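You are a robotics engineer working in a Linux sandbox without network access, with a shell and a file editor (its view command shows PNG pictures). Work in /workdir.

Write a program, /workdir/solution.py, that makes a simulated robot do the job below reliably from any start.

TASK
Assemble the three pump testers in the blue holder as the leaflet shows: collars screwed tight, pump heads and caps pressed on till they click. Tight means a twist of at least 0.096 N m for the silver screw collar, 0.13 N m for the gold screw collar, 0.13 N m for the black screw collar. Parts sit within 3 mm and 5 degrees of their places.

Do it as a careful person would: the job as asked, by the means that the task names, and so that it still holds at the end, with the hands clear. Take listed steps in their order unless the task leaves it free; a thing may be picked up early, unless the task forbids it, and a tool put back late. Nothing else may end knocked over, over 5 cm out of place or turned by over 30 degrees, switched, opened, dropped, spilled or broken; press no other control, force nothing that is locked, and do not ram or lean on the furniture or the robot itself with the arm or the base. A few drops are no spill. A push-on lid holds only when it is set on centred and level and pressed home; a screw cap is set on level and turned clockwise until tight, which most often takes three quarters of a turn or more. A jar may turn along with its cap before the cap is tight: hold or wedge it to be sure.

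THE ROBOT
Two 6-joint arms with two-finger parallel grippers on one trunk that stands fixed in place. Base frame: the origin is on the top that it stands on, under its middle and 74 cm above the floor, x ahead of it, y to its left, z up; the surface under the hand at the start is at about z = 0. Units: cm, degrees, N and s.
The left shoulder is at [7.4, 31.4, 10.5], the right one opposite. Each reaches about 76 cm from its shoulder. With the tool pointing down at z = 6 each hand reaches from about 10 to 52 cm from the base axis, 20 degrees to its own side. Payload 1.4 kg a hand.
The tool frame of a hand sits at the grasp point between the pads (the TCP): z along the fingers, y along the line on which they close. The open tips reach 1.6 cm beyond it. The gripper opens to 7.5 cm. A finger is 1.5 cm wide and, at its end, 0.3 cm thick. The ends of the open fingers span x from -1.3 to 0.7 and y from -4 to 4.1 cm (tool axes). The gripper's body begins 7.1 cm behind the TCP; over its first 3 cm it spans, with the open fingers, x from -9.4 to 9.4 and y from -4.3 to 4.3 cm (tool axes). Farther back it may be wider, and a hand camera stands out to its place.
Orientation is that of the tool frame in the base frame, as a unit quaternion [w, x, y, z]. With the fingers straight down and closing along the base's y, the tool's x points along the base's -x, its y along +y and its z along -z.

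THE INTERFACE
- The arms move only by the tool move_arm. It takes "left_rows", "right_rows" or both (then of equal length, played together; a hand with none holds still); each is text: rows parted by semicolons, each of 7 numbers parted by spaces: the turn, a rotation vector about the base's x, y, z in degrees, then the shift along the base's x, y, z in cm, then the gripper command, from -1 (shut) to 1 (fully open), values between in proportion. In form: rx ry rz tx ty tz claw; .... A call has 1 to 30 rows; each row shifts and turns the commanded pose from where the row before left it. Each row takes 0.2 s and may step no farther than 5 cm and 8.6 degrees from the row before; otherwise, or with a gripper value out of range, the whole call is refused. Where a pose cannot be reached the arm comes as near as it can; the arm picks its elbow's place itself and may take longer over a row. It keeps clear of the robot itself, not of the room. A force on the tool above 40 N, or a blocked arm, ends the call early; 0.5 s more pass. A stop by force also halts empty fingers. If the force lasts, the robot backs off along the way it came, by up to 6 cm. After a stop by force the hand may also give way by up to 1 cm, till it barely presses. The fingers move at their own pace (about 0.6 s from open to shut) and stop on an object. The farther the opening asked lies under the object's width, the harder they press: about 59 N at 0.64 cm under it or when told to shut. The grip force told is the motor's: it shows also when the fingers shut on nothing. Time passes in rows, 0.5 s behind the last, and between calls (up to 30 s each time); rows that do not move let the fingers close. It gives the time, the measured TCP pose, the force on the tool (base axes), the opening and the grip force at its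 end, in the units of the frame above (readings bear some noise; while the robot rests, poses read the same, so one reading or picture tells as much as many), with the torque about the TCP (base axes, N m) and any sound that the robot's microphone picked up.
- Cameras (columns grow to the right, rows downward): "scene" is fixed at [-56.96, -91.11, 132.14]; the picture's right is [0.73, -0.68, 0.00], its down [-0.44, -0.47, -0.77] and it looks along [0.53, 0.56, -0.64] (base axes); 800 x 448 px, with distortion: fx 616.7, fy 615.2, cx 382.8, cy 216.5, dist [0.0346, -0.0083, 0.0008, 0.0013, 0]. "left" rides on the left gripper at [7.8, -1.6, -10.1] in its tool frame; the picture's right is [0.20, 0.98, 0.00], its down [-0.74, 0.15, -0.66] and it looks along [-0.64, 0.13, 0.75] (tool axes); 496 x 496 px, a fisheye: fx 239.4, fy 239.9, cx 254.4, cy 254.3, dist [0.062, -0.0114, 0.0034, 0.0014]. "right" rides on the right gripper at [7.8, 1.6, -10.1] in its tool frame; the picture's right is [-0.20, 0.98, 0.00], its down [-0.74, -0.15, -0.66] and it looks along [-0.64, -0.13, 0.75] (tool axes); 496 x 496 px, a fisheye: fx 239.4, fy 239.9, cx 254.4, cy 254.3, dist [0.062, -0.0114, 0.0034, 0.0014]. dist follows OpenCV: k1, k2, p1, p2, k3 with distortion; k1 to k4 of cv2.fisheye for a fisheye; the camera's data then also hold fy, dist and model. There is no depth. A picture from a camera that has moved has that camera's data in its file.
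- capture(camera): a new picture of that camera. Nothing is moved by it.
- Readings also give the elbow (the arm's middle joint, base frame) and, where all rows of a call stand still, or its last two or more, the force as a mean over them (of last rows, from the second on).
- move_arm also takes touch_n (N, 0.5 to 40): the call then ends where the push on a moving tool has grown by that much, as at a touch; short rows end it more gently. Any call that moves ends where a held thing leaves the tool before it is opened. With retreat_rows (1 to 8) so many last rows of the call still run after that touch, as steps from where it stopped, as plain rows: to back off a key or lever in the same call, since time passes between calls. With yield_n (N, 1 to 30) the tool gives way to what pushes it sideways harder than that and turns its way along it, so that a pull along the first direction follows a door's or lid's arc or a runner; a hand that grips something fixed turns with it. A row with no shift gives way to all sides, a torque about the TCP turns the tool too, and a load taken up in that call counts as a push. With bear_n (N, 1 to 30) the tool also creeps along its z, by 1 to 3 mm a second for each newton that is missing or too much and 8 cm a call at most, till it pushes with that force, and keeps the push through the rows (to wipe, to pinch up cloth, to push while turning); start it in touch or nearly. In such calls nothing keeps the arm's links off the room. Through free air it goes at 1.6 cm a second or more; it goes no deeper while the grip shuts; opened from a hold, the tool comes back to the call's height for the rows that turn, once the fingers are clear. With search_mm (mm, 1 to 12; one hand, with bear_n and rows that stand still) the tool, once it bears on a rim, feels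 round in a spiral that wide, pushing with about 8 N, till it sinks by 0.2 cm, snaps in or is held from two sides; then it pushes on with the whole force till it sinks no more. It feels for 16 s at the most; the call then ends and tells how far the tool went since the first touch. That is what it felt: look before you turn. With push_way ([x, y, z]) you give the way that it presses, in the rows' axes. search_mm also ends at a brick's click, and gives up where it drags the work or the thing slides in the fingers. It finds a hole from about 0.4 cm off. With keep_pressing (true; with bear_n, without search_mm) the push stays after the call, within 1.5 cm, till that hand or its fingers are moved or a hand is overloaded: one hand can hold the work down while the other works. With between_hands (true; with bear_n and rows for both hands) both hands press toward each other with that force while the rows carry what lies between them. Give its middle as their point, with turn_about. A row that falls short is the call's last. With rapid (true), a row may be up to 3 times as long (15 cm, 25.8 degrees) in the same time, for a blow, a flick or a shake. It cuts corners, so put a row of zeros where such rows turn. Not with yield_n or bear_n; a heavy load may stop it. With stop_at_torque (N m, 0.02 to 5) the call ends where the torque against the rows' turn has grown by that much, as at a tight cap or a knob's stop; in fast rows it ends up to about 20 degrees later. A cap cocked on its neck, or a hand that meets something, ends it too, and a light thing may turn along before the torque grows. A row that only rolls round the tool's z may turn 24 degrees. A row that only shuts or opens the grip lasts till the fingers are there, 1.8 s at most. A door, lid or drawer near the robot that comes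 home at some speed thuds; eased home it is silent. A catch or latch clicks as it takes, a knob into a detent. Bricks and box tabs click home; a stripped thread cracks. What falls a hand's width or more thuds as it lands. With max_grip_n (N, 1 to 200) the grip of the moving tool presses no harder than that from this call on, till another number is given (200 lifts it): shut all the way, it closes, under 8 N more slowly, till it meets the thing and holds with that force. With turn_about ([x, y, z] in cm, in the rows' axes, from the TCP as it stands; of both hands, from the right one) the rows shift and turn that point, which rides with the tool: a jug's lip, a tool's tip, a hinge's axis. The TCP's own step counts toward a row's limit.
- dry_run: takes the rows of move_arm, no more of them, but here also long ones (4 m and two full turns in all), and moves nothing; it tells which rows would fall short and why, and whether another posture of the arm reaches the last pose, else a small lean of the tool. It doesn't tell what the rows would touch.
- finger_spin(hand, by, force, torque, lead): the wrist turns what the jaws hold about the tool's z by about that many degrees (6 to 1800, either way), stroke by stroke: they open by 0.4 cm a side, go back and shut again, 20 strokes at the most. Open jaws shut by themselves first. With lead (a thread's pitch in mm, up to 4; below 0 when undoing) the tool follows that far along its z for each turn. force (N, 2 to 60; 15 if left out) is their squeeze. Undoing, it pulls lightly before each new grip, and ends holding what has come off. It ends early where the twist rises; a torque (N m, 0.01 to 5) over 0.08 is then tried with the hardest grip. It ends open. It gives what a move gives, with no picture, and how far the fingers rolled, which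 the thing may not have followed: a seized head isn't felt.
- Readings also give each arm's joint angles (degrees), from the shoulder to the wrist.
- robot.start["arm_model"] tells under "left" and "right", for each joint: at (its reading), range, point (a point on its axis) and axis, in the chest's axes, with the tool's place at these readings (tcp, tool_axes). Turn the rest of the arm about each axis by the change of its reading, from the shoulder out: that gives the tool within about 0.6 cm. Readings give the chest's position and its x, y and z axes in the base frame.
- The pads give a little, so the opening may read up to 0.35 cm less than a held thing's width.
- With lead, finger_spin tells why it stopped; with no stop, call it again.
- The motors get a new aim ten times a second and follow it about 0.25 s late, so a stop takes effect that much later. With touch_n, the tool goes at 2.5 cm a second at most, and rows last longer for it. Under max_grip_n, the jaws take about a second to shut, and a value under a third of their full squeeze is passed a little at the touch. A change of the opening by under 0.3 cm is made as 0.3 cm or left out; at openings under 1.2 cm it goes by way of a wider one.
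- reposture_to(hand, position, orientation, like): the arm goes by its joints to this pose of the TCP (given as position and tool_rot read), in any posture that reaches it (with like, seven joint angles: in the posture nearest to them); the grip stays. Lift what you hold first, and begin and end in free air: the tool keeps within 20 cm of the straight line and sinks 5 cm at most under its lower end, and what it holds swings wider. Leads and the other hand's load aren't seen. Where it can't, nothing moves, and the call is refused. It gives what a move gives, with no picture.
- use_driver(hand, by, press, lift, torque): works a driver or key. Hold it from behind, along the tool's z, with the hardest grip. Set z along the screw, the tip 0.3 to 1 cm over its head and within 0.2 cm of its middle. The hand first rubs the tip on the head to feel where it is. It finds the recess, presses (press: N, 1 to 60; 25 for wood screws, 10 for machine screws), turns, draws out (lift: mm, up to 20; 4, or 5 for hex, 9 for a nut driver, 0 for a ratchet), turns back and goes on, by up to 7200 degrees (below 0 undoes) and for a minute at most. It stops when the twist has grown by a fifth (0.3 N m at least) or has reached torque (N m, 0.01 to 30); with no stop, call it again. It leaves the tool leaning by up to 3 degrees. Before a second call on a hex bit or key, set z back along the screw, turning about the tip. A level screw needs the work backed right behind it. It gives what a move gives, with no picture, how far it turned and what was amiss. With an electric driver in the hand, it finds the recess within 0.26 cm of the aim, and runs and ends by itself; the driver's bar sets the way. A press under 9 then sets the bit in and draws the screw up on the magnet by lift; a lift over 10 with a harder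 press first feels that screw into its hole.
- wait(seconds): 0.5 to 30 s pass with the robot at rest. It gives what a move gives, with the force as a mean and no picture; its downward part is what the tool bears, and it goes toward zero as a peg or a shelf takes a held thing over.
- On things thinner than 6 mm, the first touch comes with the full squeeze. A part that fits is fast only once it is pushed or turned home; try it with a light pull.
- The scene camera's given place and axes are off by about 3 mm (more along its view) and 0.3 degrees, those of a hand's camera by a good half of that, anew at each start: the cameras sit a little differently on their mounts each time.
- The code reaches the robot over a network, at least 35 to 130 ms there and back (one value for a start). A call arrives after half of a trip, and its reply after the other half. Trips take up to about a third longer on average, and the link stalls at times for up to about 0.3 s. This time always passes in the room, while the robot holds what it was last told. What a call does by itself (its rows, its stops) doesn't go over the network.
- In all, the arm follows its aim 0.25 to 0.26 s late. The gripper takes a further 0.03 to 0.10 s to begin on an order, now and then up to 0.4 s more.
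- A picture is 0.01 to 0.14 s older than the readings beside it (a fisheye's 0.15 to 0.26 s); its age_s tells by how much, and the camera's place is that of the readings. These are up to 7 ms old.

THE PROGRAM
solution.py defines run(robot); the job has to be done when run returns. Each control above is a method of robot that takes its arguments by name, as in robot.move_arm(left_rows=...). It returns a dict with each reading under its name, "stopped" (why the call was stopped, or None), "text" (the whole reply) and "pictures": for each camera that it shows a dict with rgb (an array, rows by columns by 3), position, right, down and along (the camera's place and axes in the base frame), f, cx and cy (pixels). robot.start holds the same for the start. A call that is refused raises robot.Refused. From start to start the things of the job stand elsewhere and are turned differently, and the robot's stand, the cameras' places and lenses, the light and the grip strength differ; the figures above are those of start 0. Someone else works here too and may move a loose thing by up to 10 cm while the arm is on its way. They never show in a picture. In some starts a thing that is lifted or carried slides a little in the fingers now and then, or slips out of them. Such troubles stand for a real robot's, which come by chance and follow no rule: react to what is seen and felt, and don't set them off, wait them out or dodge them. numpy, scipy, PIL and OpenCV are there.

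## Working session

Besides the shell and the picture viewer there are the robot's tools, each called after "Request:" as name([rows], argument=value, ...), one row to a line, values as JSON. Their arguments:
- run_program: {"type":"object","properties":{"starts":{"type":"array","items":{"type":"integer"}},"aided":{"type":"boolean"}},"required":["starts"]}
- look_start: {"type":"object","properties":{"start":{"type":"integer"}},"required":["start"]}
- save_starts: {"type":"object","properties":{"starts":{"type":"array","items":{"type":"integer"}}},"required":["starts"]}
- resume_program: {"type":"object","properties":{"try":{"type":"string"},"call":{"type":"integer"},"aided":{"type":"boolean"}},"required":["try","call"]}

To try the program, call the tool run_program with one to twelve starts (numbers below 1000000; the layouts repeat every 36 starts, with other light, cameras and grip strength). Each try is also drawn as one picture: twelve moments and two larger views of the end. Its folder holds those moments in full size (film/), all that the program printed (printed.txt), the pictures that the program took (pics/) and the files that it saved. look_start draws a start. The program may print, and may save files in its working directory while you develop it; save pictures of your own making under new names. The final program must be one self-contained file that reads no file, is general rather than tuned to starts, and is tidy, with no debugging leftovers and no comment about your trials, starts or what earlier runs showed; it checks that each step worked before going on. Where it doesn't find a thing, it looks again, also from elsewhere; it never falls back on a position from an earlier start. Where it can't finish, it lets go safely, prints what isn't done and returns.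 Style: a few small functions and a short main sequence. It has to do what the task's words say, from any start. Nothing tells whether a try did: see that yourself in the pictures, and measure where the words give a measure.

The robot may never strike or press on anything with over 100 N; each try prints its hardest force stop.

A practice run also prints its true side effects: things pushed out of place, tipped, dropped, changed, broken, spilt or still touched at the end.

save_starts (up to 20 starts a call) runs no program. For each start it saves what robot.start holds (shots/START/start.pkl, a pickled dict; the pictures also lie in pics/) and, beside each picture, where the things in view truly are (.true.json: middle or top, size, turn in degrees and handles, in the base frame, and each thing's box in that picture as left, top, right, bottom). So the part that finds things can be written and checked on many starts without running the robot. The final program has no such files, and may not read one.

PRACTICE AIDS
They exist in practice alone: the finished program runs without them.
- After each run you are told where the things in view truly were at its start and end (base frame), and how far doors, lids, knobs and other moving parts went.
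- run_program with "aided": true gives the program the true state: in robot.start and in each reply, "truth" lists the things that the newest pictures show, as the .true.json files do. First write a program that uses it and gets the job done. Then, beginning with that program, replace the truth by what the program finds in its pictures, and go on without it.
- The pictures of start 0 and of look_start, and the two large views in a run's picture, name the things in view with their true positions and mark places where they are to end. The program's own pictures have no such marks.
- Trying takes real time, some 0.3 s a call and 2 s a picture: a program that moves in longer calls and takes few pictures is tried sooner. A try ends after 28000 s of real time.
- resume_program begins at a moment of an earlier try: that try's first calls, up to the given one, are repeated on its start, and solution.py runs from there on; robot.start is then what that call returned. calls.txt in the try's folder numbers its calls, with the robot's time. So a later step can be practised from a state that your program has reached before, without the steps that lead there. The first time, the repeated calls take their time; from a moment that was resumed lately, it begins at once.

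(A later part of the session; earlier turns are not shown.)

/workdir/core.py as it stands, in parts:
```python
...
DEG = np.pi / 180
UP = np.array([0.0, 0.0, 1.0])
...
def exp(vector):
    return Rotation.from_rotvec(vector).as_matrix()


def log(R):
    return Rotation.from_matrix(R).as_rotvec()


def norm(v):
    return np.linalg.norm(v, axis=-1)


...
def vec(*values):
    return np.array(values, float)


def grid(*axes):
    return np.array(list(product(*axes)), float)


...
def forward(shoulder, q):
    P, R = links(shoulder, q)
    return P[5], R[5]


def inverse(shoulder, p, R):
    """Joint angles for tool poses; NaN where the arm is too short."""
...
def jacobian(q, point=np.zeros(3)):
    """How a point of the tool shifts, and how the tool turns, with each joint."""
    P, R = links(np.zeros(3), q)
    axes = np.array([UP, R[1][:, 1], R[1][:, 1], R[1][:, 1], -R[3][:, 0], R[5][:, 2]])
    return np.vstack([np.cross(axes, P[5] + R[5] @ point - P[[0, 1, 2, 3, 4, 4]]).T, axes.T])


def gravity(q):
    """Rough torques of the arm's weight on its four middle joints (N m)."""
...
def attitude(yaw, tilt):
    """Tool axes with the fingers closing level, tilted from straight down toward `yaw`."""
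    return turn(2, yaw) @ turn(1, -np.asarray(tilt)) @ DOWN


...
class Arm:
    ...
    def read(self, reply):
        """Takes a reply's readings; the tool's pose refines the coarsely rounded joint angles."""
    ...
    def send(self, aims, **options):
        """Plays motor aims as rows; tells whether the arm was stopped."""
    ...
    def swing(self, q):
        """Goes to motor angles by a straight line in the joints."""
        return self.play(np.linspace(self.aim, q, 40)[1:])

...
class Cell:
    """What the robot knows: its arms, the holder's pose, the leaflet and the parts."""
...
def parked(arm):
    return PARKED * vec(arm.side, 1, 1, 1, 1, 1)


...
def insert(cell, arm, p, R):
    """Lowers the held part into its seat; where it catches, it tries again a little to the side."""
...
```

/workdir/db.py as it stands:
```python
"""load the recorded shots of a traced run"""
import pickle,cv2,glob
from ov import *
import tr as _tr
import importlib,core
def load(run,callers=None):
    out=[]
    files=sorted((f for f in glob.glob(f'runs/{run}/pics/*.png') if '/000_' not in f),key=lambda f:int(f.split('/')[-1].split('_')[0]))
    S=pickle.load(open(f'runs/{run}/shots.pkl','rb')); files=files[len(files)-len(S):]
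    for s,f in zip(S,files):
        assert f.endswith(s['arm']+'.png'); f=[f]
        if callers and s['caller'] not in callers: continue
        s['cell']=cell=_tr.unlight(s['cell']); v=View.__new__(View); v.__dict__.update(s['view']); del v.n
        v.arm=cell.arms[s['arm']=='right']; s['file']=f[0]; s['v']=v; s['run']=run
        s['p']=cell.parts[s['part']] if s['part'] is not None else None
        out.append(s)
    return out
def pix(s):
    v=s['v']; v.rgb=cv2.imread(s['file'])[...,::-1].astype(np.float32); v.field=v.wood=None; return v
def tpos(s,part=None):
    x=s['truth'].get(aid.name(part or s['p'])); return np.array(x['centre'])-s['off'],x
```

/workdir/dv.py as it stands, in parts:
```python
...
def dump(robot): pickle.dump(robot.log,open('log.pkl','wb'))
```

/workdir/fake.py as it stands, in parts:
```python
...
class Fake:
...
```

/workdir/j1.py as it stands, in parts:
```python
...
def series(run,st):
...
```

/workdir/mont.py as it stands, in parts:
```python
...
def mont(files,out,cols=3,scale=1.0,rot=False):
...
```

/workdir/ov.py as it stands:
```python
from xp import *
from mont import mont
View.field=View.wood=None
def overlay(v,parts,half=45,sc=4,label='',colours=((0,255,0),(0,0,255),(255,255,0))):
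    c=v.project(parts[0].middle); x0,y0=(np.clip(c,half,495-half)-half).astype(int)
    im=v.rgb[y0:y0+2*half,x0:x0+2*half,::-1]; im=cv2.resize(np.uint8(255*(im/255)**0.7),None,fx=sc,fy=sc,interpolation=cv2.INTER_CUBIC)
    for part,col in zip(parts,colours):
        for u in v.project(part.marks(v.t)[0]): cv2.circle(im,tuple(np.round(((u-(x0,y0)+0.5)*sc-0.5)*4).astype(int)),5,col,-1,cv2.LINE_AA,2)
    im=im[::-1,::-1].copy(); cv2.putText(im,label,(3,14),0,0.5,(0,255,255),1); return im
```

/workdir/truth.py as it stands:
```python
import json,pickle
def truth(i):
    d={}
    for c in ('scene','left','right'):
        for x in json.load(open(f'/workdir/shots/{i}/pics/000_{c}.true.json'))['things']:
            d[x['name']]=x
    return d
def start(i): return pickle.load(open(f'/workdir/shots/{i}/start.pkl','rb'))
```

```bash
cd /workdir; cat > j4.py <<'E'
from j1 import *
import glob
for run in sorted(glob.glob('runs/01[67]_*')):
    run=run[5:]; st=int(run.split('start')[1])
    try: o=series(run,st)
    except Exception as e: print(run,e); continue
    for n in o:
        E=[e for e in o[n][:900] if len(e['path'])>4]
        if len(E)<12: continue
        v=np.array([e['path'][-2]-e['path'][-4] for e in E])/DEG; lag=np.array([e['aim']-e['q'] for e in E])/DEG; g=np.array([np.r_[0,gravity(e['q']),0] for e in E])
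        s=f'{run} {n[0]} {len(E):3}'
        for j in range(6):
            m=(np.abs(v[:,j])>0.8)&np.isfinite(lag[:,j])
            sg=np.sign(v[m,j]); A=np.c_[sg,np.ones(m.sum())]
            if j in(1,2): A=np.c_[A,sg*(np.abs(g[m,j])-4),g[m,j]-4*np.sign(g[m,j].mean())]
            w=np.ones(m.sum())
            for _ in range(5):
                x=np.linalg.lstsq(A*w[:,None],lag[m,j]*w,rcond=None)[0]; w=1/np.sqrt(1+((lag[m,j]-A@x)/0.2)**2)
            s+=' | '+' '.join('%5.2f'%a for a in x)
        print(s)
print(gravity(vec(0,32,65,66,80,0)*DEG),gravity(vec(0,-7,90,75,85,0)*DEG),gravity(vec(0,-25,125,79,74,0)*DEG))
E
python3 j4.py
```

```text
016_start1 l  18 |  0.27 -0.08 |  0.52  0.02  0.06 -0.05 |  1.12 -0.48 -0.64  0.35 |  0.67  0.06 |  0.45  0.04 |  0.47 -0.03
016_start1 r  17 |  0.28 -0.10 |  0.58 -0.11  0.10 -0.03 | -0.10  0.28  0.57 -0.27 |  0.64 -0.05 |  0.57 -0.12 |  0.52 -0.14
016_start13 l  18 |  0.30 -0.09 |  0.34 -0.13  0.04  0.04 |  1.25 -0.73 -0.83  0.86 |  0.52 -0.02 |  0.50  0.03 |  0.55 -0.15
016_start13 r  18 |  0.26  0.02 |  0.84  0.16  0.02 -0.07 |  0.44 -0.36  0.17  0.07 |  0.55  0.21 |  0.52 -0.13 |  0.36 -0.06
016_start15 l  18 |  0.21 -0.11 |  0.21  0.08  0.02  0.04 |  0.27 -0.54  0.21  0.54 |  0.54 -0.02 |  0.57 -0.05 |  0.42 -0.04
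016_start15 r  17 |  0.22 -0.05 |  0.58 -0.05 -0.01  0.04 |  1.34 -0.07 -0.60  0.04 |  0.57  0.20 |  0.54  0.00 |  0.51  0.03
016_start2 l  18 |  0.16 -0.05 |  0.34  0.10 -0.01 -0.01 |  0.96 -0.59 -0.48  0.61 |  0.81 -0.09 |  0.43 -0.10 |  0.39  0.08
016_start2 r  17 |  0.34 -0.09 |  0.30 -0.21  0.12  0.05 |  0.23  0.74  0.22 -0.80 |  0.61  0.08 |  0.53 -0.09 |  0.38 -0.15
016_start20 l  18 |  0.34  0.06 |  0.70  0.03  0.12 -0.04 | -0.09  0.18  1.00 -0.67 |  0.75 -0.00 |  0.63  0.07 |  0.59  0.02
016_start20 r  17 |  0.32 -0.21 |  0.66  0.12  0.01 -0.03 | -0.51 -0.43  1.03 -0.03 |  0.55  0.14 |  0.62 -0.07 |  0.44 -0.23
016_start25 l  17 |  0.49  0.01 |  0.16  0.31  0.04  0.00 |  0.11 -0.93  0.62  0.69 |  0.69 -0.20 |  0.57  0.08 |  0.68  0.00
016_start25 r  17 |  0.21  0.02 |  0.53 -0.25  0.14 -0.08 |  0.28 -0.59  0.07  0.52 |  0.68  0.01 |  0.46 -0.02 |  0.32 -0.07
016_start3 l  18 |  0.27 -0.06 |  0.45  0.15  0.05  0.03 | -0.50 -0.49  1.13  0.39 |  0.47  0.07 |  0.63  0.05 |  0.40 -0.08
016_start3 r  17 |  0.22  0.06 |  0.45 -0.09  0.10  0.01 | -0.34  0.73  0.75 -0.56 |  0.81 -0.12 |  0.41 -0.03 |  0.47 -0.13
016_start31 l  18 |  0.24  0.18 |  0.43  0.12  0.09 -0.02 | -0.08 -0.15  0.53 -0.11 |  0.84  0.15 |  0.56  0.14 |  0.54  0.13
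016_start31 r  17 |  0.18 -0.03 |  0.55  0.06  0.05 -0.00 |  0.82 -0.41 -0.17  0.31 |  0.49  0.09 |  0.61 -0.01 |  0.19 -0.06
016_start32 l  18 |  0.21 -0.04 |  0.55 -0.10  0.11 -0.02 |  0.54  0.43  0.06 -0.57 |  0.72  0.18 |  0.54  0.12 |  0.40 -0.07
016_start32 r  17 |  0.04 -0.15 |  0.42  0.43 -0.03  0.13 |  0.04  0.03  0.54 -0.35 |  0.72  0.10 |  0.48 -0.08 |  0.38 -0.13
016_start4 l  18 |  0.34  0.03 |  0.41  0.18  0.01  0.01 | -1.38  1.09  2.15 -1.49 |  0.83 -0.05 |  0.51  0.05 |  0.34  0.23
016_start4 r  17 |  0.20 -0.05 |  0.47  0.05  0.06 -0.03 |  1.44 -1.25 -0.96  1.01 |  0.56  0.16 |  0.56 -0.02 |  0.39  0.06
016_start5 l  17 |  0.21  0.07 |  0.53 -0.12  0.09 -0.02 |  0.11 -0.05  0.35 -0.01 |  0.56  0.06 |  0.54  0.14 |  0.48  0.02
016_start7 l  18 |  0.25 -0.00 |  0.71  0.06  0.04 -0.01 |  0.33  0.36  0.27 -0.33 |  0.86  0.05 |  0.56  0.08 |  0.41  0.01
016_start7 r  16 |  0.25  0.04 |  0.58  0.01  0.00 -0.02 |  0.58  0.20  0.12 -0.29 |  0.39  0.10 |  0.68  0.06 |  0.61  0.03
017_start1 l 238 |  0.25  0.09 |  0.56 -0.06  0.06 -0.03 |  0.40 -0.17  0.14  0.13 |  0.73 -0.03 |  0.58  0.09 |  0.50 -0.03
017_start1 r 230 |  0.24 -0.01 |  0.51 -0.02  0.06  0.00 |  0.47 -0.22  0.09  0.14 |  0.53 -0.15 |  0.56 -0.06 |  0.37 -0.08
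017_start19 l  75 |  0.21  0.09 |  0.57 -0.07  0.07 -0.03 |  0.26  0.67  0.31 -0.74 |  0.65  0.04 |  0.63  0.14 |  0.42  0.14
017_start19 r  27 |  0.29 -0.03 |  0.58  0.08  0.03 -0.08 |  0.82 -0.13 -0.20  0.02 |  0.52 -0.09 |  0.44 -0.03 |  0.53 -0.02
017_start8 l  35 |  0.18  0.07 |  0.55  0.05  0.01 -0.09 |  0.21  0.29  0.32 -0.46 |  0.73  0.21 |  0.52 -0.05 |  0.32  0.07
017_start8 r  72 |  0.03 -0.16 |  0.53 -0.06  0.10  0.00 |  0.16 -0.12  0.41 -0.01 |  0.70 -0.07 |  0.40  0.02 |  0.20 -0.10
[9.36 5.11 0.57 0.06] [3.97 4.95 0.67 0.03] [1.4  4.79 0.23 0.1 ]
```

```bash
cd /workdir; cp -r src src_old2; cat > solution.py <<'E'
import sys;sys.path.insert(0,'/workdir')
from core import *
import pickle
SIGNS=grid([1],*[(1,-1)]*5)
def friction(q): return (vec(0.28,0.3,0.3,0.65,0.54,0.43)+0.065*np.r_[0,np.abs(gravity(q)[:2]),0,0,0])*DEG
def glide(arm,q,pace,env,tail):
    goal=q+arm.bias
    (p0,p1),(R0,R1)=forward(arm.nominal,np.array([arm.aim,goal]))
    n=int(max(norm(p1-p0)/pace,norm(log(R1@R0.T))/(4*DEG)))+1
    s=np.r_[np.arange(1,n+1)/n,np.ones(len(tail))][:,None]
    aims=inverse(arm.nominal,p0+s*(p1-p0),exp(s*log(R1@R0.T))@R0)
    w=SIGNS*friction(q); w=w[np.argmin(norm(w@jacobian(q,vec(0,0,3))[:3].T))]
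    e=np.r_[[env]*n,tail]*(-1)**np.arange(len(s))[::-1]
    arm.send(aims+e[:,None]*w)
    return (arm.motors-q)
def run(robot):
    cell=Cell(robot); A=cell.arms; out=[]
    for arm in A: arm.swing(arm.aim - vec(0, 28, 0, 0, 0, 0) * DEG)
    for arm in A: arm.swing(parked(arm))
    rng=np.random.default_rng(1)
    for arm,P,yaw,tilt in ((A[1],vec(28,2,19),0.9,0.25),(A[1],vec(26,-18,19),1.2,0.4),(A[0],vec(30,8,19),-0.9,0.3)):
        R=attitude(yaw,tilt); ik=lambda p:inverse(arm.nominal,p,R)
        if arm is A[0]: A[1].swing(parked(A[1]))
        arm.swing(ik(P+3*UP))
        def note(tag,p,d): out.append((tag,arm.name,tuple(P),d/DEG,jacobian(ik(p),vec(0,0,3))@d))
        for name,env,tail in (('a',1.8,[1.6,1.3,1.0,0]),('b',2.6,[2.2,1.8,1.5,1.2,0.9,0]),('c',3.5,[3,2.5,2.1,1.7,1.4,1.1,0.8,0])):
            for k in range(7):
                p=P+rng.uniform(-.5,.5,3)*(1,1,4); d=glide(arm,ik(p),0.8,env,tail); arm.bias-=d*(1 if k==0 and name=='a' else 0.3); note('set'+name,p,d)
        for name,env,pace in (('1.5 .15',1.5,.15),('2.2 .15',2.2,.15),('2.2 .3',2.2,.3),('3 .15',3,.15),('0 .15',0,.15)):
            for k in range(4):
                p=P+rng.uniform(-.4,.4,3)*(1,1,0); d=glide(arm,ik(p+UP*0.6),0.8,2.6,[2.2,1.8,1.5,1.2,0.9,0]); note('setb',p,d); arm.bias-=0.2*d
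                d=glide(arm,ik(p),pace,env,[0]); note('peck'+name,p,d)
    pickle.dump(out,open('exp.pkl','wb'))
E
cat > j5.py <<'E'
import pickle,numpy as np,sys
np.set_printoptions(linewidth=220,suppress=True,precision=2)
O=[(r,e) for r in sys.argv[1:] for e in pickle.load(open(f'runs/{r}/exp.pkl','rb'))[1:]]
for tag in dict.fromkeys(e[0] for r,e in O):
    for key in dict.fromkeys((r,e[2]) for r,e in O):
        d=np.array([e[4] for r,e in O if e[0]==tag and (r,e[2])==key]); d[:,3:]*=57.3
        print(f'{tag:12}',len(d),'mean',d.mean(0),'sd',d.std(0))
    d=np.array([e[4] for r,e in O if e[0]==tag]); print('   RMS',np.sqrt((d[:,:3]**2).mean(0)))
E
```

```text
(no output)
```

Request:
run_program(starts=[8,20], aided=true)

```text
start 8: the program crashed; ended at 39 s after 20 calls; force stops 0; side effects: none; picture: runs/020_start8/film.png
truly, at the start (base frame, cm): serum tester bottle middle [23.7, -30.2, 4.1], turned 106.0 degrees; short dip tube pump middle [38.0, 23.0, 8.5], turned -90.0 degrees; foundation tester bottle middle [24.4, -15.4, 4.6], turned 154.0 degrees; medium dip tube pump middle [38.0, 35.0, 8.0], turned -90.0 degrees; cleanser tester bottle middle [16.4, -46.8, 5.3], turned 94.0 degrees; long dip tube pump middle [38.0, 29.0, 7.3], turned -90.0 degrees; silver screw collar middle [19.0, -36.6, 0.9], turned 144.0 degrees; silver pump head middle [13.8, 33.4, 0.8], turned 65.0 degrees; silver rimmed cap middle [21.6, 14.8, 1.4], turned -132.0 degrees; gold screw collar middle [40.0, -10.9, 0.9], turned 102.0 degrees; gold pump head middle [13.1, 21.5, 0.8], turned 108.0 degrees; gold rimmed cap middle [14.9, 0.9, 1.6], turned -13.0 degrees; black screw collar middle [15.9, -11.7, 0.9], turned -18.0 degrees; black pump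 head middle [23.4, 32.3, 0.8], turned -111.0 degrees; black rimmed cap middle [31.9, -39.1, 1.8], turned 144.0 degrees; tester leaflet middle [54.1, -23.4, 13.3], turned -90.0 degrees
truly, at the end (base frame, cm): serum tester bottle middle [23.7, -30.2, 4.1], turned 106.0 degrees; short dip tube pump middle [38.0, 23.0, 8.5], turned -90.0 degrees; foundation tester bottle middle [24.4, -15.4, 4.6], turned 154.0 degrees; medium dip tube pump middle [38.0, 35.0, 8.0], turned -90.0 degrees; cleanser tester bottle middle [16.4, -46.8, 5.3], turned 94.0 degrees; long dip tube pump middle [38.0, 29.0, 7.3], turned -90.0 degrees; silver screw collar middle [19.0, -36.6, 0.9], turned 144.0 degrees; silver pump head middle [13.8, 33.4, 0.8], turned 65.0 degrees; silver rimmed cap middle [21.6, 14.8, 1.4], turned -132.0 degrees; gold screw collar middle [40.0, -10.9, 0.9], turned 102.0 degrees; gold pump head middle [13.1, 21.5, 0.8], turned 108.0 degrees; gold rimmed cap middle [14.9, 0.9, 1.6], turned -13.0 degrees; black screw collar middle [15.9, -11.7, 0.9], turned -18.0 degrees; black pump head middle [23.4, 32.3, 0.8], turned -111.0 degrees; black rimmed cap middle [31.9, -39.1, 1.8], turned 144.0 degrees; carton leaflet middle [50.6, 21.0, 13.3], turned 90.0 degrees
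Traceback (most recent call last):
  File "solution.py", line 28, in run
    p=P+rng.uniform(-.5,.5,3)*(1,1,4); d=glide(arm,ik(p),0.8,env,tail); arm.bias-=d*(1 if k==0 and name=='a' else 0.3); note('set'+name,p,d)
                                         ~~~~~^^^^^^^^^^^^^^^^^^^^^^^^
  File "solution.py", line 14, in glide
    arm.send(aims+e[:,None]*w)
    ~~~~~~~~^^^^^^^^^^^^^^^^^^
  File "/workdir/core.py", line 401, in send
    self.read(self.robot.move_arm(**{self.name + "_rows": ";".join(rows[i:i + 30])}, **options))
              ~~~~~~~~~~~~~~~~~~~^^^^^^^^^^^^^^^^^^^^^^^^^^^^^^^^^^^^^^^^^^^^^^^^^^^^^^^^^^^^^^
Refused: row 2 steps farther than a row can; nothing moved

start 20: the program crashed; ended at 47 s after 23 calls; force stops 0; side effects: none; picture: runs/020_start20/film.png
truly, at the start (base frame, cm): serum tester bottle middle [25.5, -31.2, 4.1], turned 74.0 degrees; short dip tube pump middle [38.0, 33.0, 8.5], turned -90.0 degrees; foundation tester bottle middle [32.3, -22.7, 4.6], turned -59.0 degrees; medium dip tube pump middle [38.0, 45.0, 8.0], turned -90.0 degrees; cleanser tester bottle middle [21.0, 9.1, 5.3], turned 24.0 degrees; long dip tube pump middle [38.0, 39.0, 7.3], turned -90.0 degrees; silver screw collar middle [30.8, -31.4, 0.9], turned -28.0 degrees; silver pump head middle [13.6, 17.7, 0.8], turned -75.0 degrees; silver rimmed cap middle [8.9, 43.2, 1.4], turned 35.0 degrees; gold screw collar middle [20.5, -5.0, 0.9], turned -76.0 degrees; gold pump head middle [25.2, 38.3, 0.8], turned -176.0 degrees; gold rimmed cap middle [9.2, 10.5, 1.6], turned 127.0 degrees; black screw collar middle [16.6, 1.7, 0.9], turned 76.0 degrees; black pump head middle [21.4, 25.7, 0.8], turned -4.0 degrees; black rimmed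 cap middle [27.6, -13.9, 1.8], turned 109.0 degrees; tester leaflet middle [53.4, -15.0, 13.3], turned -90.0 degrees
truly, at the end (base frame, cm): serum tester bottle middle [25.5, -31.2, 4.1], turned 74.0 degrees; short dip tube pump middle [38.0, 33.0, 8.5], turned -90.0 degrees; foundation tester bottle middle [32.3, -22.7, 4.6], turned -59.0 degrees; medium dip tube pump middle [38.0, 45.0, 8.0], turned -90.0 degrees; cleanser tester bottle middle [21.0, 9.1, 5.3], turned 24.0 degrees; long dip tube pump middle [38.0, 39.0, 7.3], turned -90.0 degrees; silver screw collar middle [30.8, -31.4, 0.9], turned -28.0 degrees; silver pump head middle [13.6, 17.7, 0.8], turned -75.0 degrees; silver rimmed cap middle [8.9, 43.2, 1.4], turned 35.0 degrees; gold screw collar middle [20.5, -5.0, 0.9], turned -76.0 degrees; gold pump head middle [25.2, 38.3, 0.8], turned -176.0 degrees; gold rimmed cap middle [9.2, 10.5, 1.6], turned 127.0 degrees; black screw collar middle [16.6, 1.7, 0.9], turned 76.0 degrees; black pump head middle [21.4, 25.7, 0.8], turned -4.0 degrees; black rimmed cap middle [27.6, -13.9, 1.8], turned 109.0 degrees; tester leaflet middle [53.4, -15.0, 13.3], turned -90.0 degrees
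Traceback (most recent call last):
  File "solution.py", line 28, in run
    p=P+rng.uniform(-.5,.5,3)*(1,1,4); d=glide(arm,ik(p),0.8,env,tail); arm.bias-=d*(1 if k==0 and name=='a' else 0.3); note('set'+name,p,d)
                                         ~~~~~^^^^^^^^^^^^^^^^^^^^^^^^
  File "solution.py", line 14, in glide
    arm.send(aims+e[:,None]*w)
    ~~~~~~~~^^^^^^^^^^^^^^^^^^
  File "/workdir/core.py", line 401, in send
    self.read(self.robot.move_arm(**{self.name + "_rows": ";".join(rows[i:i + 30])}, **options))
              ~~~~~~~~~~~~~~~~~~~^^^^^^^^^^^^^^^^^^^^^^^^^^^^^^^^^^^^^^^^^^^^^^^^^^^^^^^^^^^^^^
Refused: row 2 steps farther than a row can; nothing moved
```

```bash
cd /workdir; python3 j5.py 020_start8 020_start20
```

```text
Traceback (most recent call last):
  File "/workdir/j5.py", line 3, in <module>
    O=[(r,e) for r in sys.argv[1:] for e in pickle.load(open(f'runs/{r}/exp.pkl','rb'))[1:]]
                                                        ~~~~^^^^^^^^^^^^^^^^^^^^^^^^^^
FileNotFoundError: [Errno 2] No such file or directory: 'runs/020_start8/exp.pkl'
```

```bash
cd /workdir; python3 - <<'E'
s=open('solution.py').read()
s=s.replace("('c',3.5,[3,2.5,2.1,1.7,1.4,1.1,0.8,0])","('c',2.0,[2.6,2.3,2.0,1.75,1.5,1.3,1.1,0.9,0.7,0])").replace("('3 .15',3,.15)","('2.7 .15',2.7,.15)")
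s=s.replace("jacobian(q,vec(0,0,3))[:3].T))]","jacobian(q,vec(0,0,3)).T*vec(1,1,1,6,6,6)))]")
open('solution.py','w').write(s)
E
python3 -c "
import fake,solution,os
os.chdir('/tmp'); solution.run(fake.Fake(8))"
```

```text
(no output)
```

Request:
run_program(starts=[20], aided=true)

```text
start 20: the program ran to its end; ended at 393 s after 191 calls; force stops 0; side effects: none; picture: runs/021_start20/film.png
truly, at the start (base frame, cm): serum tester bottle middle [25.5, -31.2, 4.1], turned 74.0 degrees; short dip tube pump middle [38.0, 33.0, 8.5], turned -90.0 degrees; foundation tester bottle middle [32.3, -22.7, 4.6], turned -59.0 degrees; medium dip tube pump middle [38.0, 45.0, 8.0], turned -90.0 degrees; cleanser tester bottle middle [21.0, 9.1, 5.3], turned 24.0 degrees; long dip tube pump middle [38.0, 39.0, 7.3], turned -90.0 degrees; silver screw collar middle [30.8, -31.4, 0.9], turned -28.0 degrees; silver pump head middle [13.6, 17.7, 0.8], turned -75.0 degrees; silver rimmed cap middle [8.9, 43.2, 1.4], turned 35.0 degrees; gold screw collar middle [20.5, -5.0, 0.9], turned -76.0 degrees; gold pump head middle [25.2, 38.3, 0.8], turned -176.0 degrees; gold rimmed cap middle [9.2, 10.5, 1.6], turned 127.0 degrees; black screw collar middle [16.6, 1.7, 0.9], turned 76.0 degrees; black pump head middle [21.4, 25.7, 0.8], turned -4.0 degrees; black rimmed cap middle [27.6, -13.9, 1.8], turned 109.0 degrees; tester leaflet middle [53.4, -15.0, 13.3], turned -90.0 degrees
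truly, at the end (base frame, cm): serum tester bottle middle [25.5, -31.2, 4.1], turned 74.0 degrees; short dip tube pump middle [38.0, 33.0, 8.5], turned -90.0 degrees; foundation tester bottle middle [32.3, -22.7, 4.6], turned -59.0 degrees; medium dip tube pump middle [38.0, 45.0, 8.0], turned -90.0 degrees; cleanser tester bottle middle [21.0, 9.1, 5.3], turned 24.0 degrees; long dip tube pump middle [38.0, 39.0, 7.3], turned -90.0 degrees; silver screw collar middle [30.8, -31.4, 0.9], turned -28.0 degrees; silver rimmed cap middle [8.9, 43.2, 1.4], turned 35.0 degrees; gold screw collar middle [20.5, -5.0, 0.9], turned -76.0 degrees; gold pump head middle [25.2, 38.3, 0.8], turned -176.0 degrees; gold rimmed cap middle [9.2, 10.5, 1.6], turned 127.0 degrees; black screw collar middle [16.6, 1.7, 0.9], turned 76.0 degrees; black pump head middle [21.4, 25.7, 0.8], turned -4.0 degrees; black rimmed cap middle [27.6, -13.9, 1.8], turned 109.0 degrees; carton leaflet middle [50.6, 31.0, 13.3], turned 90.0 degrees; tester leaflet middle [53.4, -15.0, 13.3], turned -90.0 degrees
```

```bash
cd /workdir; python3 j5.py 021_start20
```

```text
seta         6 mean [-0.08  0.    0.   -0.02  0.01 -0.02] sd [0.07 0.1  0.08 0.1  0.06 0.06]
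seta         7 mean [-0.01  0.02 -0.05 -0.04 -0.08 -0.02] sd [0.1  0.05 0.05 0.1  0.35 0.14]
seta         7 mean [-0.06 -0.05 -0.03  0.03  0.03 -0.05] sd [0.11 0.09 0.11 0.2  0.15 0.14]
   RMS [0.11 0.09 0.09]
setb         27 mean [ 0.07  0.04 -0.01  0.03 -0.02 -0.02] sd [0.2  0.08 0.24 0.44 0.23 0.2 ]
setb         27 mean [ 0.   -0.    0.01  0.01 -0.01  0.  ] sd [0.06 0.05 0.05 0.11 0.12 0.15]
setb         27 mean [ 0.01  0.01  0.   -0.02 -0.    0.01] sd [0.07 0.05 0.05 0.11 0.13 0.16]
   RMS [0.13 0.07 0.14]
setc         7 mean [-0.02 -0.02 -0.12 -0.19  0.25 -0.12] sd [0.05 0.06 0.16 0.16 0.21 0.16]
setc         7 mean [-0.02  0.    0.01  0.02  0.04  0.05] sd [0.04 0.03 0.06 0.12 0.11 0.15]
setc         7 mean [ 0.    0.02 -0.02  0.06  0.02  0.07] sd [0.03 0.02 0.04 0.08 0.09 0.11]
   RMS [0.04 0.04 0.12]
peck1.5 .15  4 mean [ 0.03  0.07  0.06  0.19 -0.05  0.02] sd [0.04 0.02 0.06 0.08 0.02 0.09]
peck1.5 .15  4 mean [ 0.08  0.07  0.22  0.2  -0.12  0.03] sd [0.04 0.01 0.06 0.15 0.04 0.15]
peck1.5 .15  4 mean [ 0.02  0.03  0.07 -0.03 -0.06  0.08] sd [0.03 0.03 0.1  0.17 0.18 0.14]
   RMS [0.06 0.07 0.16]
peck2.2 .15  4 mean [-0.05  0.13  0.21  0.48 -0.11  0.24] sd [0.06 0.06 0.03 0.1  0.06 0.09]
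peck2.2 .15  4 mean [-0.04  0.02  0.14  0.06  0.1   0.18] sd [0.05 0.06 0.05 0.05 0.09 0.04]
peck2.2 .15  4 mean [ 0.08 -0.03  0.13 -0.3  -0.39  0.12] sd [0.08 0.06 0.07 0.07 0.14 0.03]
   RMS [0.09 0.1  0.17]
peck2.2 .3   4 mean [0.   0.04 0.07 0.28 0.06 0.12] sd [0.03 0.03 0.06 0.14 0.05 0.06]
peck2.2 .3   4 mean [ 0.02  0.04  0.2   0.13 -0.05  0.13] sd [0.04 0.03 0.05 0.07 0.09 0.08]
peck2.2 .3   4 mean [-0.   -0.03  0.02 -0.1  -0.26  0.11] sd [0.05 0.04 0.07 0.1  0.1  0.16]
   RMS [0.05 0.05 0.14]
peck2.7 .15  4 mean [-0.04 -0.01  0.36  0.59 -0.17  0.22] sd [0.06 0.04 0.05 0.06 0.05 0.14]
peck2.7 .15  4 mean [0.03 0.07 0.15 0.16 0.26 0.21] sd [0.04 0.04 0.02 0.08 0.08 0.05]
peck2.7 .15  4 mean [ 0.02  0.01  0.14 -0.26 -0.47  0.14] sd [0.09 0.01 0.02 0.14 0.15 0.11]
   RMS [0.07 0.05 0.24]
peck0 .15    4 mean [-0.04  0.01 -0.19 -0.5   0.44  0.03] sd [0.05 0.03 0.07 0.1  0.04 0.17]
peck0 .15    4 mean [-0.07 -0.05  0.29 -0.22  0.26  0.01] sd [0.02 0.04 0.03 0.07 0.13 0.08]
peck0 .15    4 mean [-0.08  0.05  0.11  0.28  0.34 -0.02] sd [0.05 0.03 0.1  0.08 0.09 0.06]
   RMS [0.08 0.05 0.22]
```

```bash
cd /workdir; grep -n "PICK\|DONE\|Trying\|SLID\|SEARCH" runs/017_start19/trace.txt | cut -c1-170 | head -30; awk '/PICK foundation pump/{f=1} f{print; n++} n>42{exit}' runs/017_start19/trace.txt | cut -c1-190
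```

```text
82:[95 142] PICK cleanser bottle right at [ 30.5  -15.72   5.3 ] grasp 0 pitch 15 spin 270 score 0.99  T-B [-0.11 -0.05  0.  ] tilt 0/0
116:[134 198] DONE cleanser bottle hops 1 time 56 T-B [-0.01 -0.    0.  ] tilt 0/0
117:[134 198] PICK serum bottle left at [ 20.5  -17.97   4.1 ] grasp 0 pitch 20 spin 180 score 0.94  T-B [-0.11  0.    0.  ] tilt 0/0
212:[252 321] DONE serum bottle hops 10 time 123 T-B [-0.09  0.1   0.  ] tilt 0/0
213:[252 321] PICK foundation bottle right at [ 33.25 -39.72   4.6 ] grasp 0 pitch 25 spin 270 score 0.87  T-B [0.04 0.05 0.  ] tilt 0/0
248:[291 370] DONE foundation bottle hops 1 time 49 T-B [ 0.  -0.1  0. ] tilt 0/0
249:[291 370] PICK serum pump left at [37.35 38.04  8.45] grasp 0 pitch 30 spin 0 score 1.00  T-B [ 0.04 -0.01  0.05] tilt 0/0
286:[330 417] DONE serum pump hops 1 time 48 T-B [ 0.11 -0.1  -0.05] tilt 0/0
287:[330 417] PICK foundation pump left at [37.33 50.04  7.95] grasp 0 pitch 30 spin 0 score 1.00  T-B [ 0.05 -0.01  0.05] tilt 0/0
295:[339 429] Trying again: the fingers do not hold the foundation pump.
298:[341 432] PICK foundation pump left at [37.63 50.14  7.95] grasp 0 pitch 30 spin 0 score 1.00  T-B [-0.25 -0.11  0.05] tilt 0/0
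306:[349 440] Trying again: the fingers do not hold the foundation pump.
309:[351 443] PICK foundation pump left at [37.63 50.12  7.95] grasp 0 pitch 30 spin 0 score 1.00  T-B [-0.24  0.01  0.05] tilt 0/0
317:[359 452] Trying again: the fingers do not hold the foundation pump.
320:[361 454] PICK foundation pump left at [37.59 50.11  7.95] grasp 0 pitch 30 spin 0 score 1.00  T-B [-0.2  -0.08  0.05] tilt 0/0
328:[372 467] Trying again: the fingers do not hold the foundation pump.
331:[374 469] PICK foundation pump left at [37.55 50.11  7.95] grasp 0 pitch 30 spin 0 score 1.00  T-B [-0.06 -0.08  0.05] tilt 0/0
339:[383 479] Trying again: the fingers do not hold the foundation pump.
342:[385 482] PICK foundation pump left at [37.64 50.12  7.95] grasp 0 pitch 30 spin 0 score 1.00  T-B [-0.25 -0.09  0.05] tilt 0/0
350:[398 495] Trying again: the fingers do not hold the foundation pump.
353:[400 498] PICK foundation pump left at [37.66 50.15  7.95] grasp 0 pitch 30 spin 0 score 1.00  T-B [-0.27 -0.02  0.05] tilt 0/0
361:[410 508] Trying again: the fingers do not hold the foundation pump.
364:[412 511] PICK foundation pump left at [37.62 50.24  7.95] grasp 0 pitch 30 spin 0 score 1.00  T-B [-0.24 -0.11  0.05] tilt 0/0
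372:[424 524] Trying again: the fingers do not hold the foundation pump.
375:[426 527] PICK foundation pump left at [37.66 50.19  7.95] grasp 0 pitch 30 spin 0 score 1.00  T-B [-0.27 -0.06  0.05] tilt 0/0
383:[436 538] Trying again: the fingers do not hold the foundation pump.
386:[438 541] PICK foundation pump left at [37.76 50.14  7.95] grasp 0 pitch 30 spin 0 score 1.00  T-B [-0.37 -0.01  0.05] tilt 0/0
394:[445 549] Trying again: the fingers do not hold the foundation pump.
397:[447 552] PICK foundation pump left at [37.72 50.1   7.95] grasp 0 pitch 30 spin 0 score 1.00  T-B [-0.33  0.03  0.05] tilt 0/0
433:[487 596] DONE foundation pump hops 1 time 44 T-B [-0.6   3.2   0.85] tilt 32/0
[330 417] PICK foundation pump left at [37.33 50.04  7.95] grasp 0 pitch 30 spin 0 score 1.00  T-B [ 0.05 -0.01  0.05] tilt 0/0
[331 421]    travel left [36.88 50.04 17.58] miss [0.45 0.27 0.07] q [ 37.18   5.07  88.68  58.8  106.71  34.2 ]
[333 422] look approach left
[333 422]   fit locate foundation pump score 0.40 paint 0.61 moved [0.3 0.1 0. ] rot [0. 0. 0.] T-B [-0.25 -0.11  0.05] (along 0.25 across -0.11) tilt 0/0
[334 423]    settle approach [37.18 50.14 17.58] miss [-0.1  -0.09  0.  ] rot [-0.21  0.3   0.18]
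[335 425]    line approach [37.18 50.14 12.98] f 0 miss [-0.04  0.05  0.11] rot [ 0.11 -0.05  0.01] F [1.6 1.6 1.5] w 2.27 
[338 427]    settle approach [37.18 50.14 12.58] miss [0.03 0.   0.03] rot [ 0.16 -0.02 -0.22]
[339 429]    grip pick (0, 20) w 1.89 f 17.1
[339 429] Trying again: the fingers do not hold the foundation pump.
[340 430]    grip back_off (3.09,) w 3.1 f 0.1
[341 432]    line shift [37.15 50.18 17.07] f 0 miss [ 0.08  0.08 -0.1 ] rot [-0.05  0.08  0.02] F [-3.1 -2.2 -1. ] w 3.1 
[341 432] PICK foundation pump left at [37.63 50.14  7.95] grasp 0 pitch 30 spin 0 score 1.00  T-B [-0.25 -0.11  0.05] tilt 0/0
[342 433]    travel left [37.18 50.14 17.58] miss [0.07 0.08 0.17] q [ 37.2    5.95  88.19  57.73 107.4   34.4 ]
[344 434] look approach left
[344 434]   fit locate foundation pump score 0.42 paint 0.61 moved [-0.   -0.02  0.  ] rot [0. 0. 0.] T-B [-0.24 -0.09  0.05] (along 0.24 across -0.09) tilt 0/0
[345 435]    settle approach [37.18 50.12 17.58] miss [0.1  0.03 0.06] rot [ 0.1   0.11 -0.31]
[346 437]    line approach [37.18 50.12 12.98] f 0 miss [-0.13 -0.07 -0.19] rot [-0.07 -0.02 -0.11] F [1.5 2.1 0.3] w 2.51 
[348 438]    settle approach [37.18 50.12 12.58] miss [-0.04  0.02  0.05] rot [-0.02 -0.07 -0.09]
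[349 440]    grip pick (0, 20) w 1.89 f 16.9
[349 440] Trying again: the fingers do not hold the foundation pump.
[350 441]    grip back_off (3.09,) w 3.08 f 0.0
[351 443]    line shift [37.26 49.98 17.05] f 0 miss [-0.04  0.04  0.05] rot [-0.03  0.15 -0.02] F [-3.8 -2.9 -3. ] w 3.08 
[351 443] PICK foundation pump left at [37.63 50.12  7.95] grasp 0 pitch 30 spin 0 score 1.00  T-B [-0.24  0.01  0.05] tilt 0/0
[352 444]    travel left [37.18 50.12 17.58] miss [-0.1   0.05  0.16] q [ 37.01   6.11  88.03  57.52 107.29  34.2 ]
[354 446] look approach left
[354 446]   fit locate foundation pump score 0.44 paint 0.61 moved [-0.04 -0.01  0.  ] rot [0. 0. 0.] T-B [-0.2   0.02  0.05] (along 0.20 across 0.02) tilt 0/0
[355 446]    settle approach [37.14 50.11 17.58] miss [-0.03  0.03  0.14] rot [-0.18  0.06  0.16]
[356 448]    line approach [37.14 50.11 12.98] f 0 miss [0.11 0.15 0.16] rot [ 0.48 -0.31 -0.3 ] F [3.4 2.  2.4] w 2.49 
[358 450]    settle approach [37.14 50.11 12.58] miss [-0.05  0.03 -0.  ] rot [0.03 0.03 0.07]
[359 452]    grip pick (0, 20) w 1.89 f 16.0
[359 452] Trying again: the fingers do not hold the foundation pump.
[360 453]    grip back_off (3.09,) w 3.08 f 0.1
[361 454]    line shift [37.24 50.02 17.06] f 0 miss [ 0.03 -0.01 -0.21] rot [-0.01  0.06 -0.13] F [-1.3 -1.1 -2.1] w 3.08 
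[361 454] PICK foundation pump left at [37.59 50.11  7.95] grasp 0 pitch 30 spin 0 score 1.00  T-B [-0.2  -0.08  0.05] tilt 0/0
[362 456]    travel left [37.14 50.11 17.58] miss [-0.17 -0.06 -0.15] q [ 37.14   6.03  87.51  57.78 107.38  34.51]
[364 457] look approach left
[364 457]   fit locate foundation pump score 0.40 paint 0.61 moved [-0.04  0.    0.  ] rot [0. 0. 0.] T-B [-0.16 -0.08  0.05] (along 0.16 across -0.08) tilt 0/0
[367 460]    settle approach [37.1  50.11 17.58] miss [0.01 0.03 0.02] rot [-0.07  0.12  0.  ]
[368 462]    line approach [37.1  50.11 12.98] f 0 miss [-0.    0.11  0.11] rot [ 0.04 -0.02  0.1 ] F [1.6 2.3 1.2] w 2.51 
[371 465]    settle approach [37.1  50.11 12.58] miss [0.04 0.04 0.07] rot [ 0.23 -0.04 -0.32]
[372 467]    grip pick (0, 20) w 1.89 f 16.4
[372 467] Trying again: the fingers do not hold the foundation pump.
[373 468]    grip back_off (3.09,) w 3.08 f 0.1
```

```bash
cd /workdir; sed -n '397,470p' runs/017_start19/trace.txt | cut -c1-190; cat > z6.py <<'E'
from db import *
ims=[]
for run,ns in (('017_start19',(252,600)),('017_start8',(280,480))):
  for s in load(run,('pick','carry','seat')):
    if s['p'].kind!='pump': continue
    v=pix(s); im=v.rgb[30:400,100:400,::-1][::-1,::-1]; im=np.uint8(255*(im/255)**0.7).copy(); cv2.putText(im,f"{s['n']} {s['caller']} {s['p']}",(3,14),0,0.45,(0,255,255),1); ims.append(im)
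print(len(ims)); mont(ims[:18],'v/z6.png',6)
E
python3 z6.py
```

```text
[447 552] PICK foundation pump left at [37.72 50.1   7.95] grasp 0 pitch 30 spin 0 score 1.00  T-B [-0.33  0.03  0.05] tilt 0/0
[448 553]    travel left [37.27 50.1  17.58] miss [0.09 0.02 0.31] q [ 37.14   6.19  88.21  57.61 107.38  34.5 ]
[450 554] look approach left
[450 554]   fit locate foundation pump score 0.42 paint 0.61 moved [-0.08  0.05  0.  ] rot [0. 0. 0.] T-B [-0.25 -0.02  0.05] (along 0.25 across -0.02) tilt 0/0
[452 556]    settle approach [37.19 50.15 17.58] miss [-0.03 -0.    0.02] rot [ 0.05 -0.03 -0.16]
[453 558]    line approach [37.19 50.15 12.98] f 0 miss [-0.02 -0.1  -0.52] rot [-0.22  0.25  0.27] F [2.6 2.2 1.6] w 2.51 
[456 561]    settle approach [37.19 50.15 12.58] miss [ 0.01  0.08 -0.13] rot [ 0.11 -0.06  0.19]
[457 563]    grip pick (0, 20) w 1.08 f 21.7
[459 564] look pick left
[459 564]   fit pick foundation pump score 0.36 paint 0.55 moved [ 0.68  0.12 -0.  ] rot [0. 0. 0.] T-B [-0.93 -0.11  0.05] (along 0.93 across -0.11) tilt 0/0
[460 566]    line pick [37.17 50.12 15.53] f 0 miss [0.12 0.07 0.26] rot [ 0.3  -0.52 -0.02] F [-3.  -2.7 -2.3] w 1.06 
[461 567]    line pick [37.17 50.12 19.03] f 0 miss [0.09 0.09 0.17] rot [ 0.3  -0.43 -0.06] F [-2.6 -3.3 -3.2] w 1.06 
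[462 569]    line pick [37.17 50.12 22.53] f 0 miss [0.08 0.03 0.14] rot [ 0.18 -0.49  0.16] F [-1.7 -2.4 -3.2] w 1.06 
[463 572]    travel left [30.87 14.17 21.63] miss [-0.47 -0.08 -0.64] q [-25.35  -2.3   84.52  78.92 116.02  62.09]
[465 573] look carry left
[465 573]   fit check_hold foundation pump score 0.40 paint 0.61 moved [ 0.   -0.07 -0.09] rot [-0.94 -0.01 -0.03] T-B [-0.15  1.1   0.2 ] (along 1.10 across -0.12) tilt 3/2
[465 573]   fit check_hold foundation pump score 0.40 paint 0.61 moved [ 0.   -0.09 -0.09] rot [-1.25 -0.02 -0.04] T-B [-0.15  1.12  0.2 ] (along 1.13 across -0.12) tilt 3/2
[465 573]   as_seen carry shift [-0.16  0.06  0.14] edges 66
[470 578]    settle insert [30.71 14.23 21.77] miss [0.12 0.07 0.08] rot [ 0.04 -0.36  0.13]
[471 579]    line insert [30.71 14.23 19.67] f 0 miss [ 0.13 -0.05 -0.19] rot [ 0.16 -0.14 -0.16] F [ 2.1 -0.2  1.8] w 1.06 
[472 581]    line insert [30.71 14.23 17.17] f 0 miss [ 0.26 -0.12 -1.47] rot [ 0.98  1.42 -0.12] F [-0.2  0.1  8. ] w 1.08 
[473 582]    line insert [30.71 14.23 14.67] f 0 miss [-0.06  1.59 -1.7 ] rot [4.51 1.34 0.58] F [-0.4 -1.1  1.7] w 1.1 
[476 585]    settle insert [30.71 14.23 14.47] miss [ 0.01 -0.04  0.01] rot [-0.21  0.09  0.1 ]
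[477 586]     step z 14.13 miss [-0.09  0.05 -0.29] rot [0.05 0.83 0.21] F [ 0.4  0.  -1. ]
[478 587]     step z 13.79 miss [-0.17 -0.1  -0.11] rot [-0.09  0.36 -0.07] F [ 0.2 -0.6  2.3]
[479 588]     step z 13.45 miss [-0.12  0.01 -0.26] rot [-0.12  0.56  0.29] F [ 2.9 -0.7  0.4]
[480 589]     step z 13.11 miss [-0.14 -0.06 -0.07] rot [-0.17  0.09 -0.16] F [-1.1 -0.2  0.1]
[481 590]     step z 12.77 miss [-0.12 -0.03 -0.18] rot [-0.1   0.27 -0.08] F [ 2.8 -1.7  1.7]
[481 590]    sink -> 0.88
[482 591]    line insert [30.82 14.26 12.07] f 3 miss [ 0.34 -0.33  0.09] rot [-0.84 -0.9   0.05] F [ 0.8 -0.6  7.6] w 1.08 
[483 592]    line release [30.51 14.56 11.99] f 0 miss [-0.01  0.04 -0.08] rot [0.12 0.05 0.02] F [ 0.5 -1.1  0.1] w 1.08 
[484 593]    grip release (2.2800000000000002,) w 2.29 f 0.0
[485 595]    line shift [30.52 14.54 16.06] f 0 miss [0.02 0.04 0.1 ] rot [-0.07 -0.13  0.09] F [-3.   0.5 -2.1] w 2.29 
[487 596] look seat left
[487 596]   as_seen confirm shift [-0.07  0.1   0.11] edges 66
[487 596]   fit confirm foundation pump score 0.17 paint 0.43 moved [0.1  0.02 0.07] rot [0. 0. 0.] T-B [-0.63  3.09  0.68] (along 3.09 across -0.65) tilt 32/0
[487 596] DONE foundation pump hops 1 time 44 T-B [-0.6   3.2   0.85] tilt 32/0
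[487 596] PICK cleanser pump left at [37.34 44.04  7.25] grasp 0 pitch 30 spin 0 score 1.00  T-B [ 0.04 -0.01  0.05] tilt 0/0
[488 600]    travel left [36.89 44.04 17.58] miss [ 0.61  0.35 -0.09] q [ 28.11  -3.    96.94  56.44 103.69  26.9 ]
[490 601] look approach left
[490 601]   fit locate cleanser pump score 0.48 paint 0.61 moved [0.29 0.14 0.  ] rot [0. 0. 0.] T-B [-0.25 -0.15  0.05] (along 0.25 across -0.16) tilt 0/0
[492 603]    settle approach [37.18 44.18 17.58] miss [ 0.04 -0.04  0.05] rot [ 0.16 -0.06  0.15]
[493 604]    line approach [37.18 44.18 12.98] f 0 miss [-0.18 -0.11 -0.43] rot [-0.2   0.38  0.04] F [2.2 2.4 1.3] w 2.29 
[496 607]    settle approach [37.18 44.18 12.58] miss [-0.   -0.21 -0.05] rot [-0.18  0.26 -0.15]
[497 609]    grip pick (0, 20) w 1.1 f 18.8
[499 610] look pick left
[499 610]   fit pick cleanser pump score 0.44 paint 0.55 moved [ 0.45  0.12 -0.  ] rot [0. 0. 0.] T-B [-0.7  -0.16  0.05] (along 0.70 across -0.16) tilt 0/0
[500 612]    line pick [37.28 44.17 13.24] f 0 miss [-0.03  0.02 -0.09] rot [0.05 0.08 0.04] F [-1.   0.  -2.3] w 1.1 
[501 613]    line pick [37.28 44.17 16.74] f 0 miss [-0.1  -0.11  0.08] rot [-0.03 -0.03  0.01] F [-4.9 -2.3 -3.9] w 1.1 
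[502 615]    line pick [37.28 44.17 20.24] f 0 miss [-0.15 -0.04  0.11] rot [ 0.    0.13 -0.04] F [-1.9 -1.4 -2.4] w 1.1 
[503 616]    line pick [37.28 44.17 23.74] f 0 miss [-0.1  -0.15  0.06] rot [-0.31  0.37  0.05] F [-3.8 -1.5 -6.2] w 1.1 
[504 620]    travel left [30.88  5.33 24.24] miss [-0.49 -0.24 -0.04] q [-39.8    8.5   68.53  78.13 111.5   46.6 ]
[506 621] look carry left
[506 621]   fit check_hold cleanser pump score 0.42 paint 0.60 moved [ 0.01 -0.14 -0.07] rot [-1.71 -0.04 -0.04] T-B [-0.19  0.89  0.07] (along 0.89 across -0.17) tilt 2/2
[506 621]   fit check_hold cleanser pump score 0.42 paint 0.60 moved [ 0.   -0.12 -0.07] rot [-1.53 -0.03 -0.03] T-B [-0.18  0.88  0.08] (along 0.88 across -0.16) tilt 2/2
[506 621]   as_seen carry shift [-0.13  0.09  0.17] edges 36
[510 625]    settle insert [30.75  5.42 24.41] miss [ 0.07 -0.02  0.03] rot [-0.01 -0.19  0.  ]
[511 626]    line insert [30.75  5.42 23.41] f 0 miss [-0.02 -0.05 -0.02] rot [ 0.12  0.03 -0.02] F [ 5.  -3.2  5. ] w 1.1 
[512 627]    line insert [30.75  5.42 20.91] f 0 miss [ 0.29 -0.03 -1.83] rot [ 1.92  1.68 -0.35] F [ 2.5 -0.8 10.4] w 1.1 
[513 629]    line insert [30.75  5.42 18.41] f 0 miss [-0.3   2.91 -3.57] rot [9.17 3.36 2.16] F [-0.5 -2.3 11.1] w 1.14 
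[514 631]    line insert [30.75  5.42 15.91] f 0 miss [ 0.16  0.29 -0.15] rot [ 0.45 -0.4   0.57] F [-0.2 -0.1  0.5] w 1.08 
[518 635]    settle insert [30.75  5.42 15.71] miss [ 0.03 -0.02 -0.04] rot [ 0.13  0.   -0.03]
[519 636]     step z 15.37 miss [-0.01  0.01  0.13] rot [-0.05 -0.09 -0.02] F [-1.5  0.9  0.6]
[520 637]     step z 15.03 miss [0.06 0.01 0.21] rot [-0.08 -0.11  0.06] F [ 3.7 -2.8  1.5]
[521 638]     step z 14.69 miss [-0.01 -0.05  0.1 ] rot [-0.09 -0.16 -0.1 ] F [ 2.7 -2.7  1.6]
[522 639]     step z 14.35 miss [ 0.12 -0.07  0.15] rot [-0.24 -0.28  0.03] F [ 3.2 -1.8  1.8]
[523 639]     step z 14.01 miss [ 0.19 -0.2   0.1 ] rot [-0.34 -0.41 -0.06] F [ 3.1 -1.5  2. ]
[523 639]    sink -> 0.60
[524 641]    line insert [30.57  5.61 13.31] f 3 miss [ 0.13 -0.29 -0.29] rot [-0.14  0.37 -0.23] F [-1.2  0.6  2.9] w 1.08 
[525 642]    line release [30.43  5.89 13.6 ] f 0 miss [-0.02  0.02 -0.06] rot [-0.01  0.1  -0.07] F [-0.2 -0.2  0.3] w 1.08 
[526 643]    grip release (2.2800000000000002,) w 2.29 f 0.0
[527 644]    line shift [30.43  5.86 17.66] f 0 miss [-0.03  0.02  0.01] rot [0.32 0.5  0.  ] F [-3.9  2.3 -2.6] w 2.29 
[529 646] look seat left
[529 646]   as_seen confirm shift [-0.09  0.13  0.1 ] edges 45
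18
```

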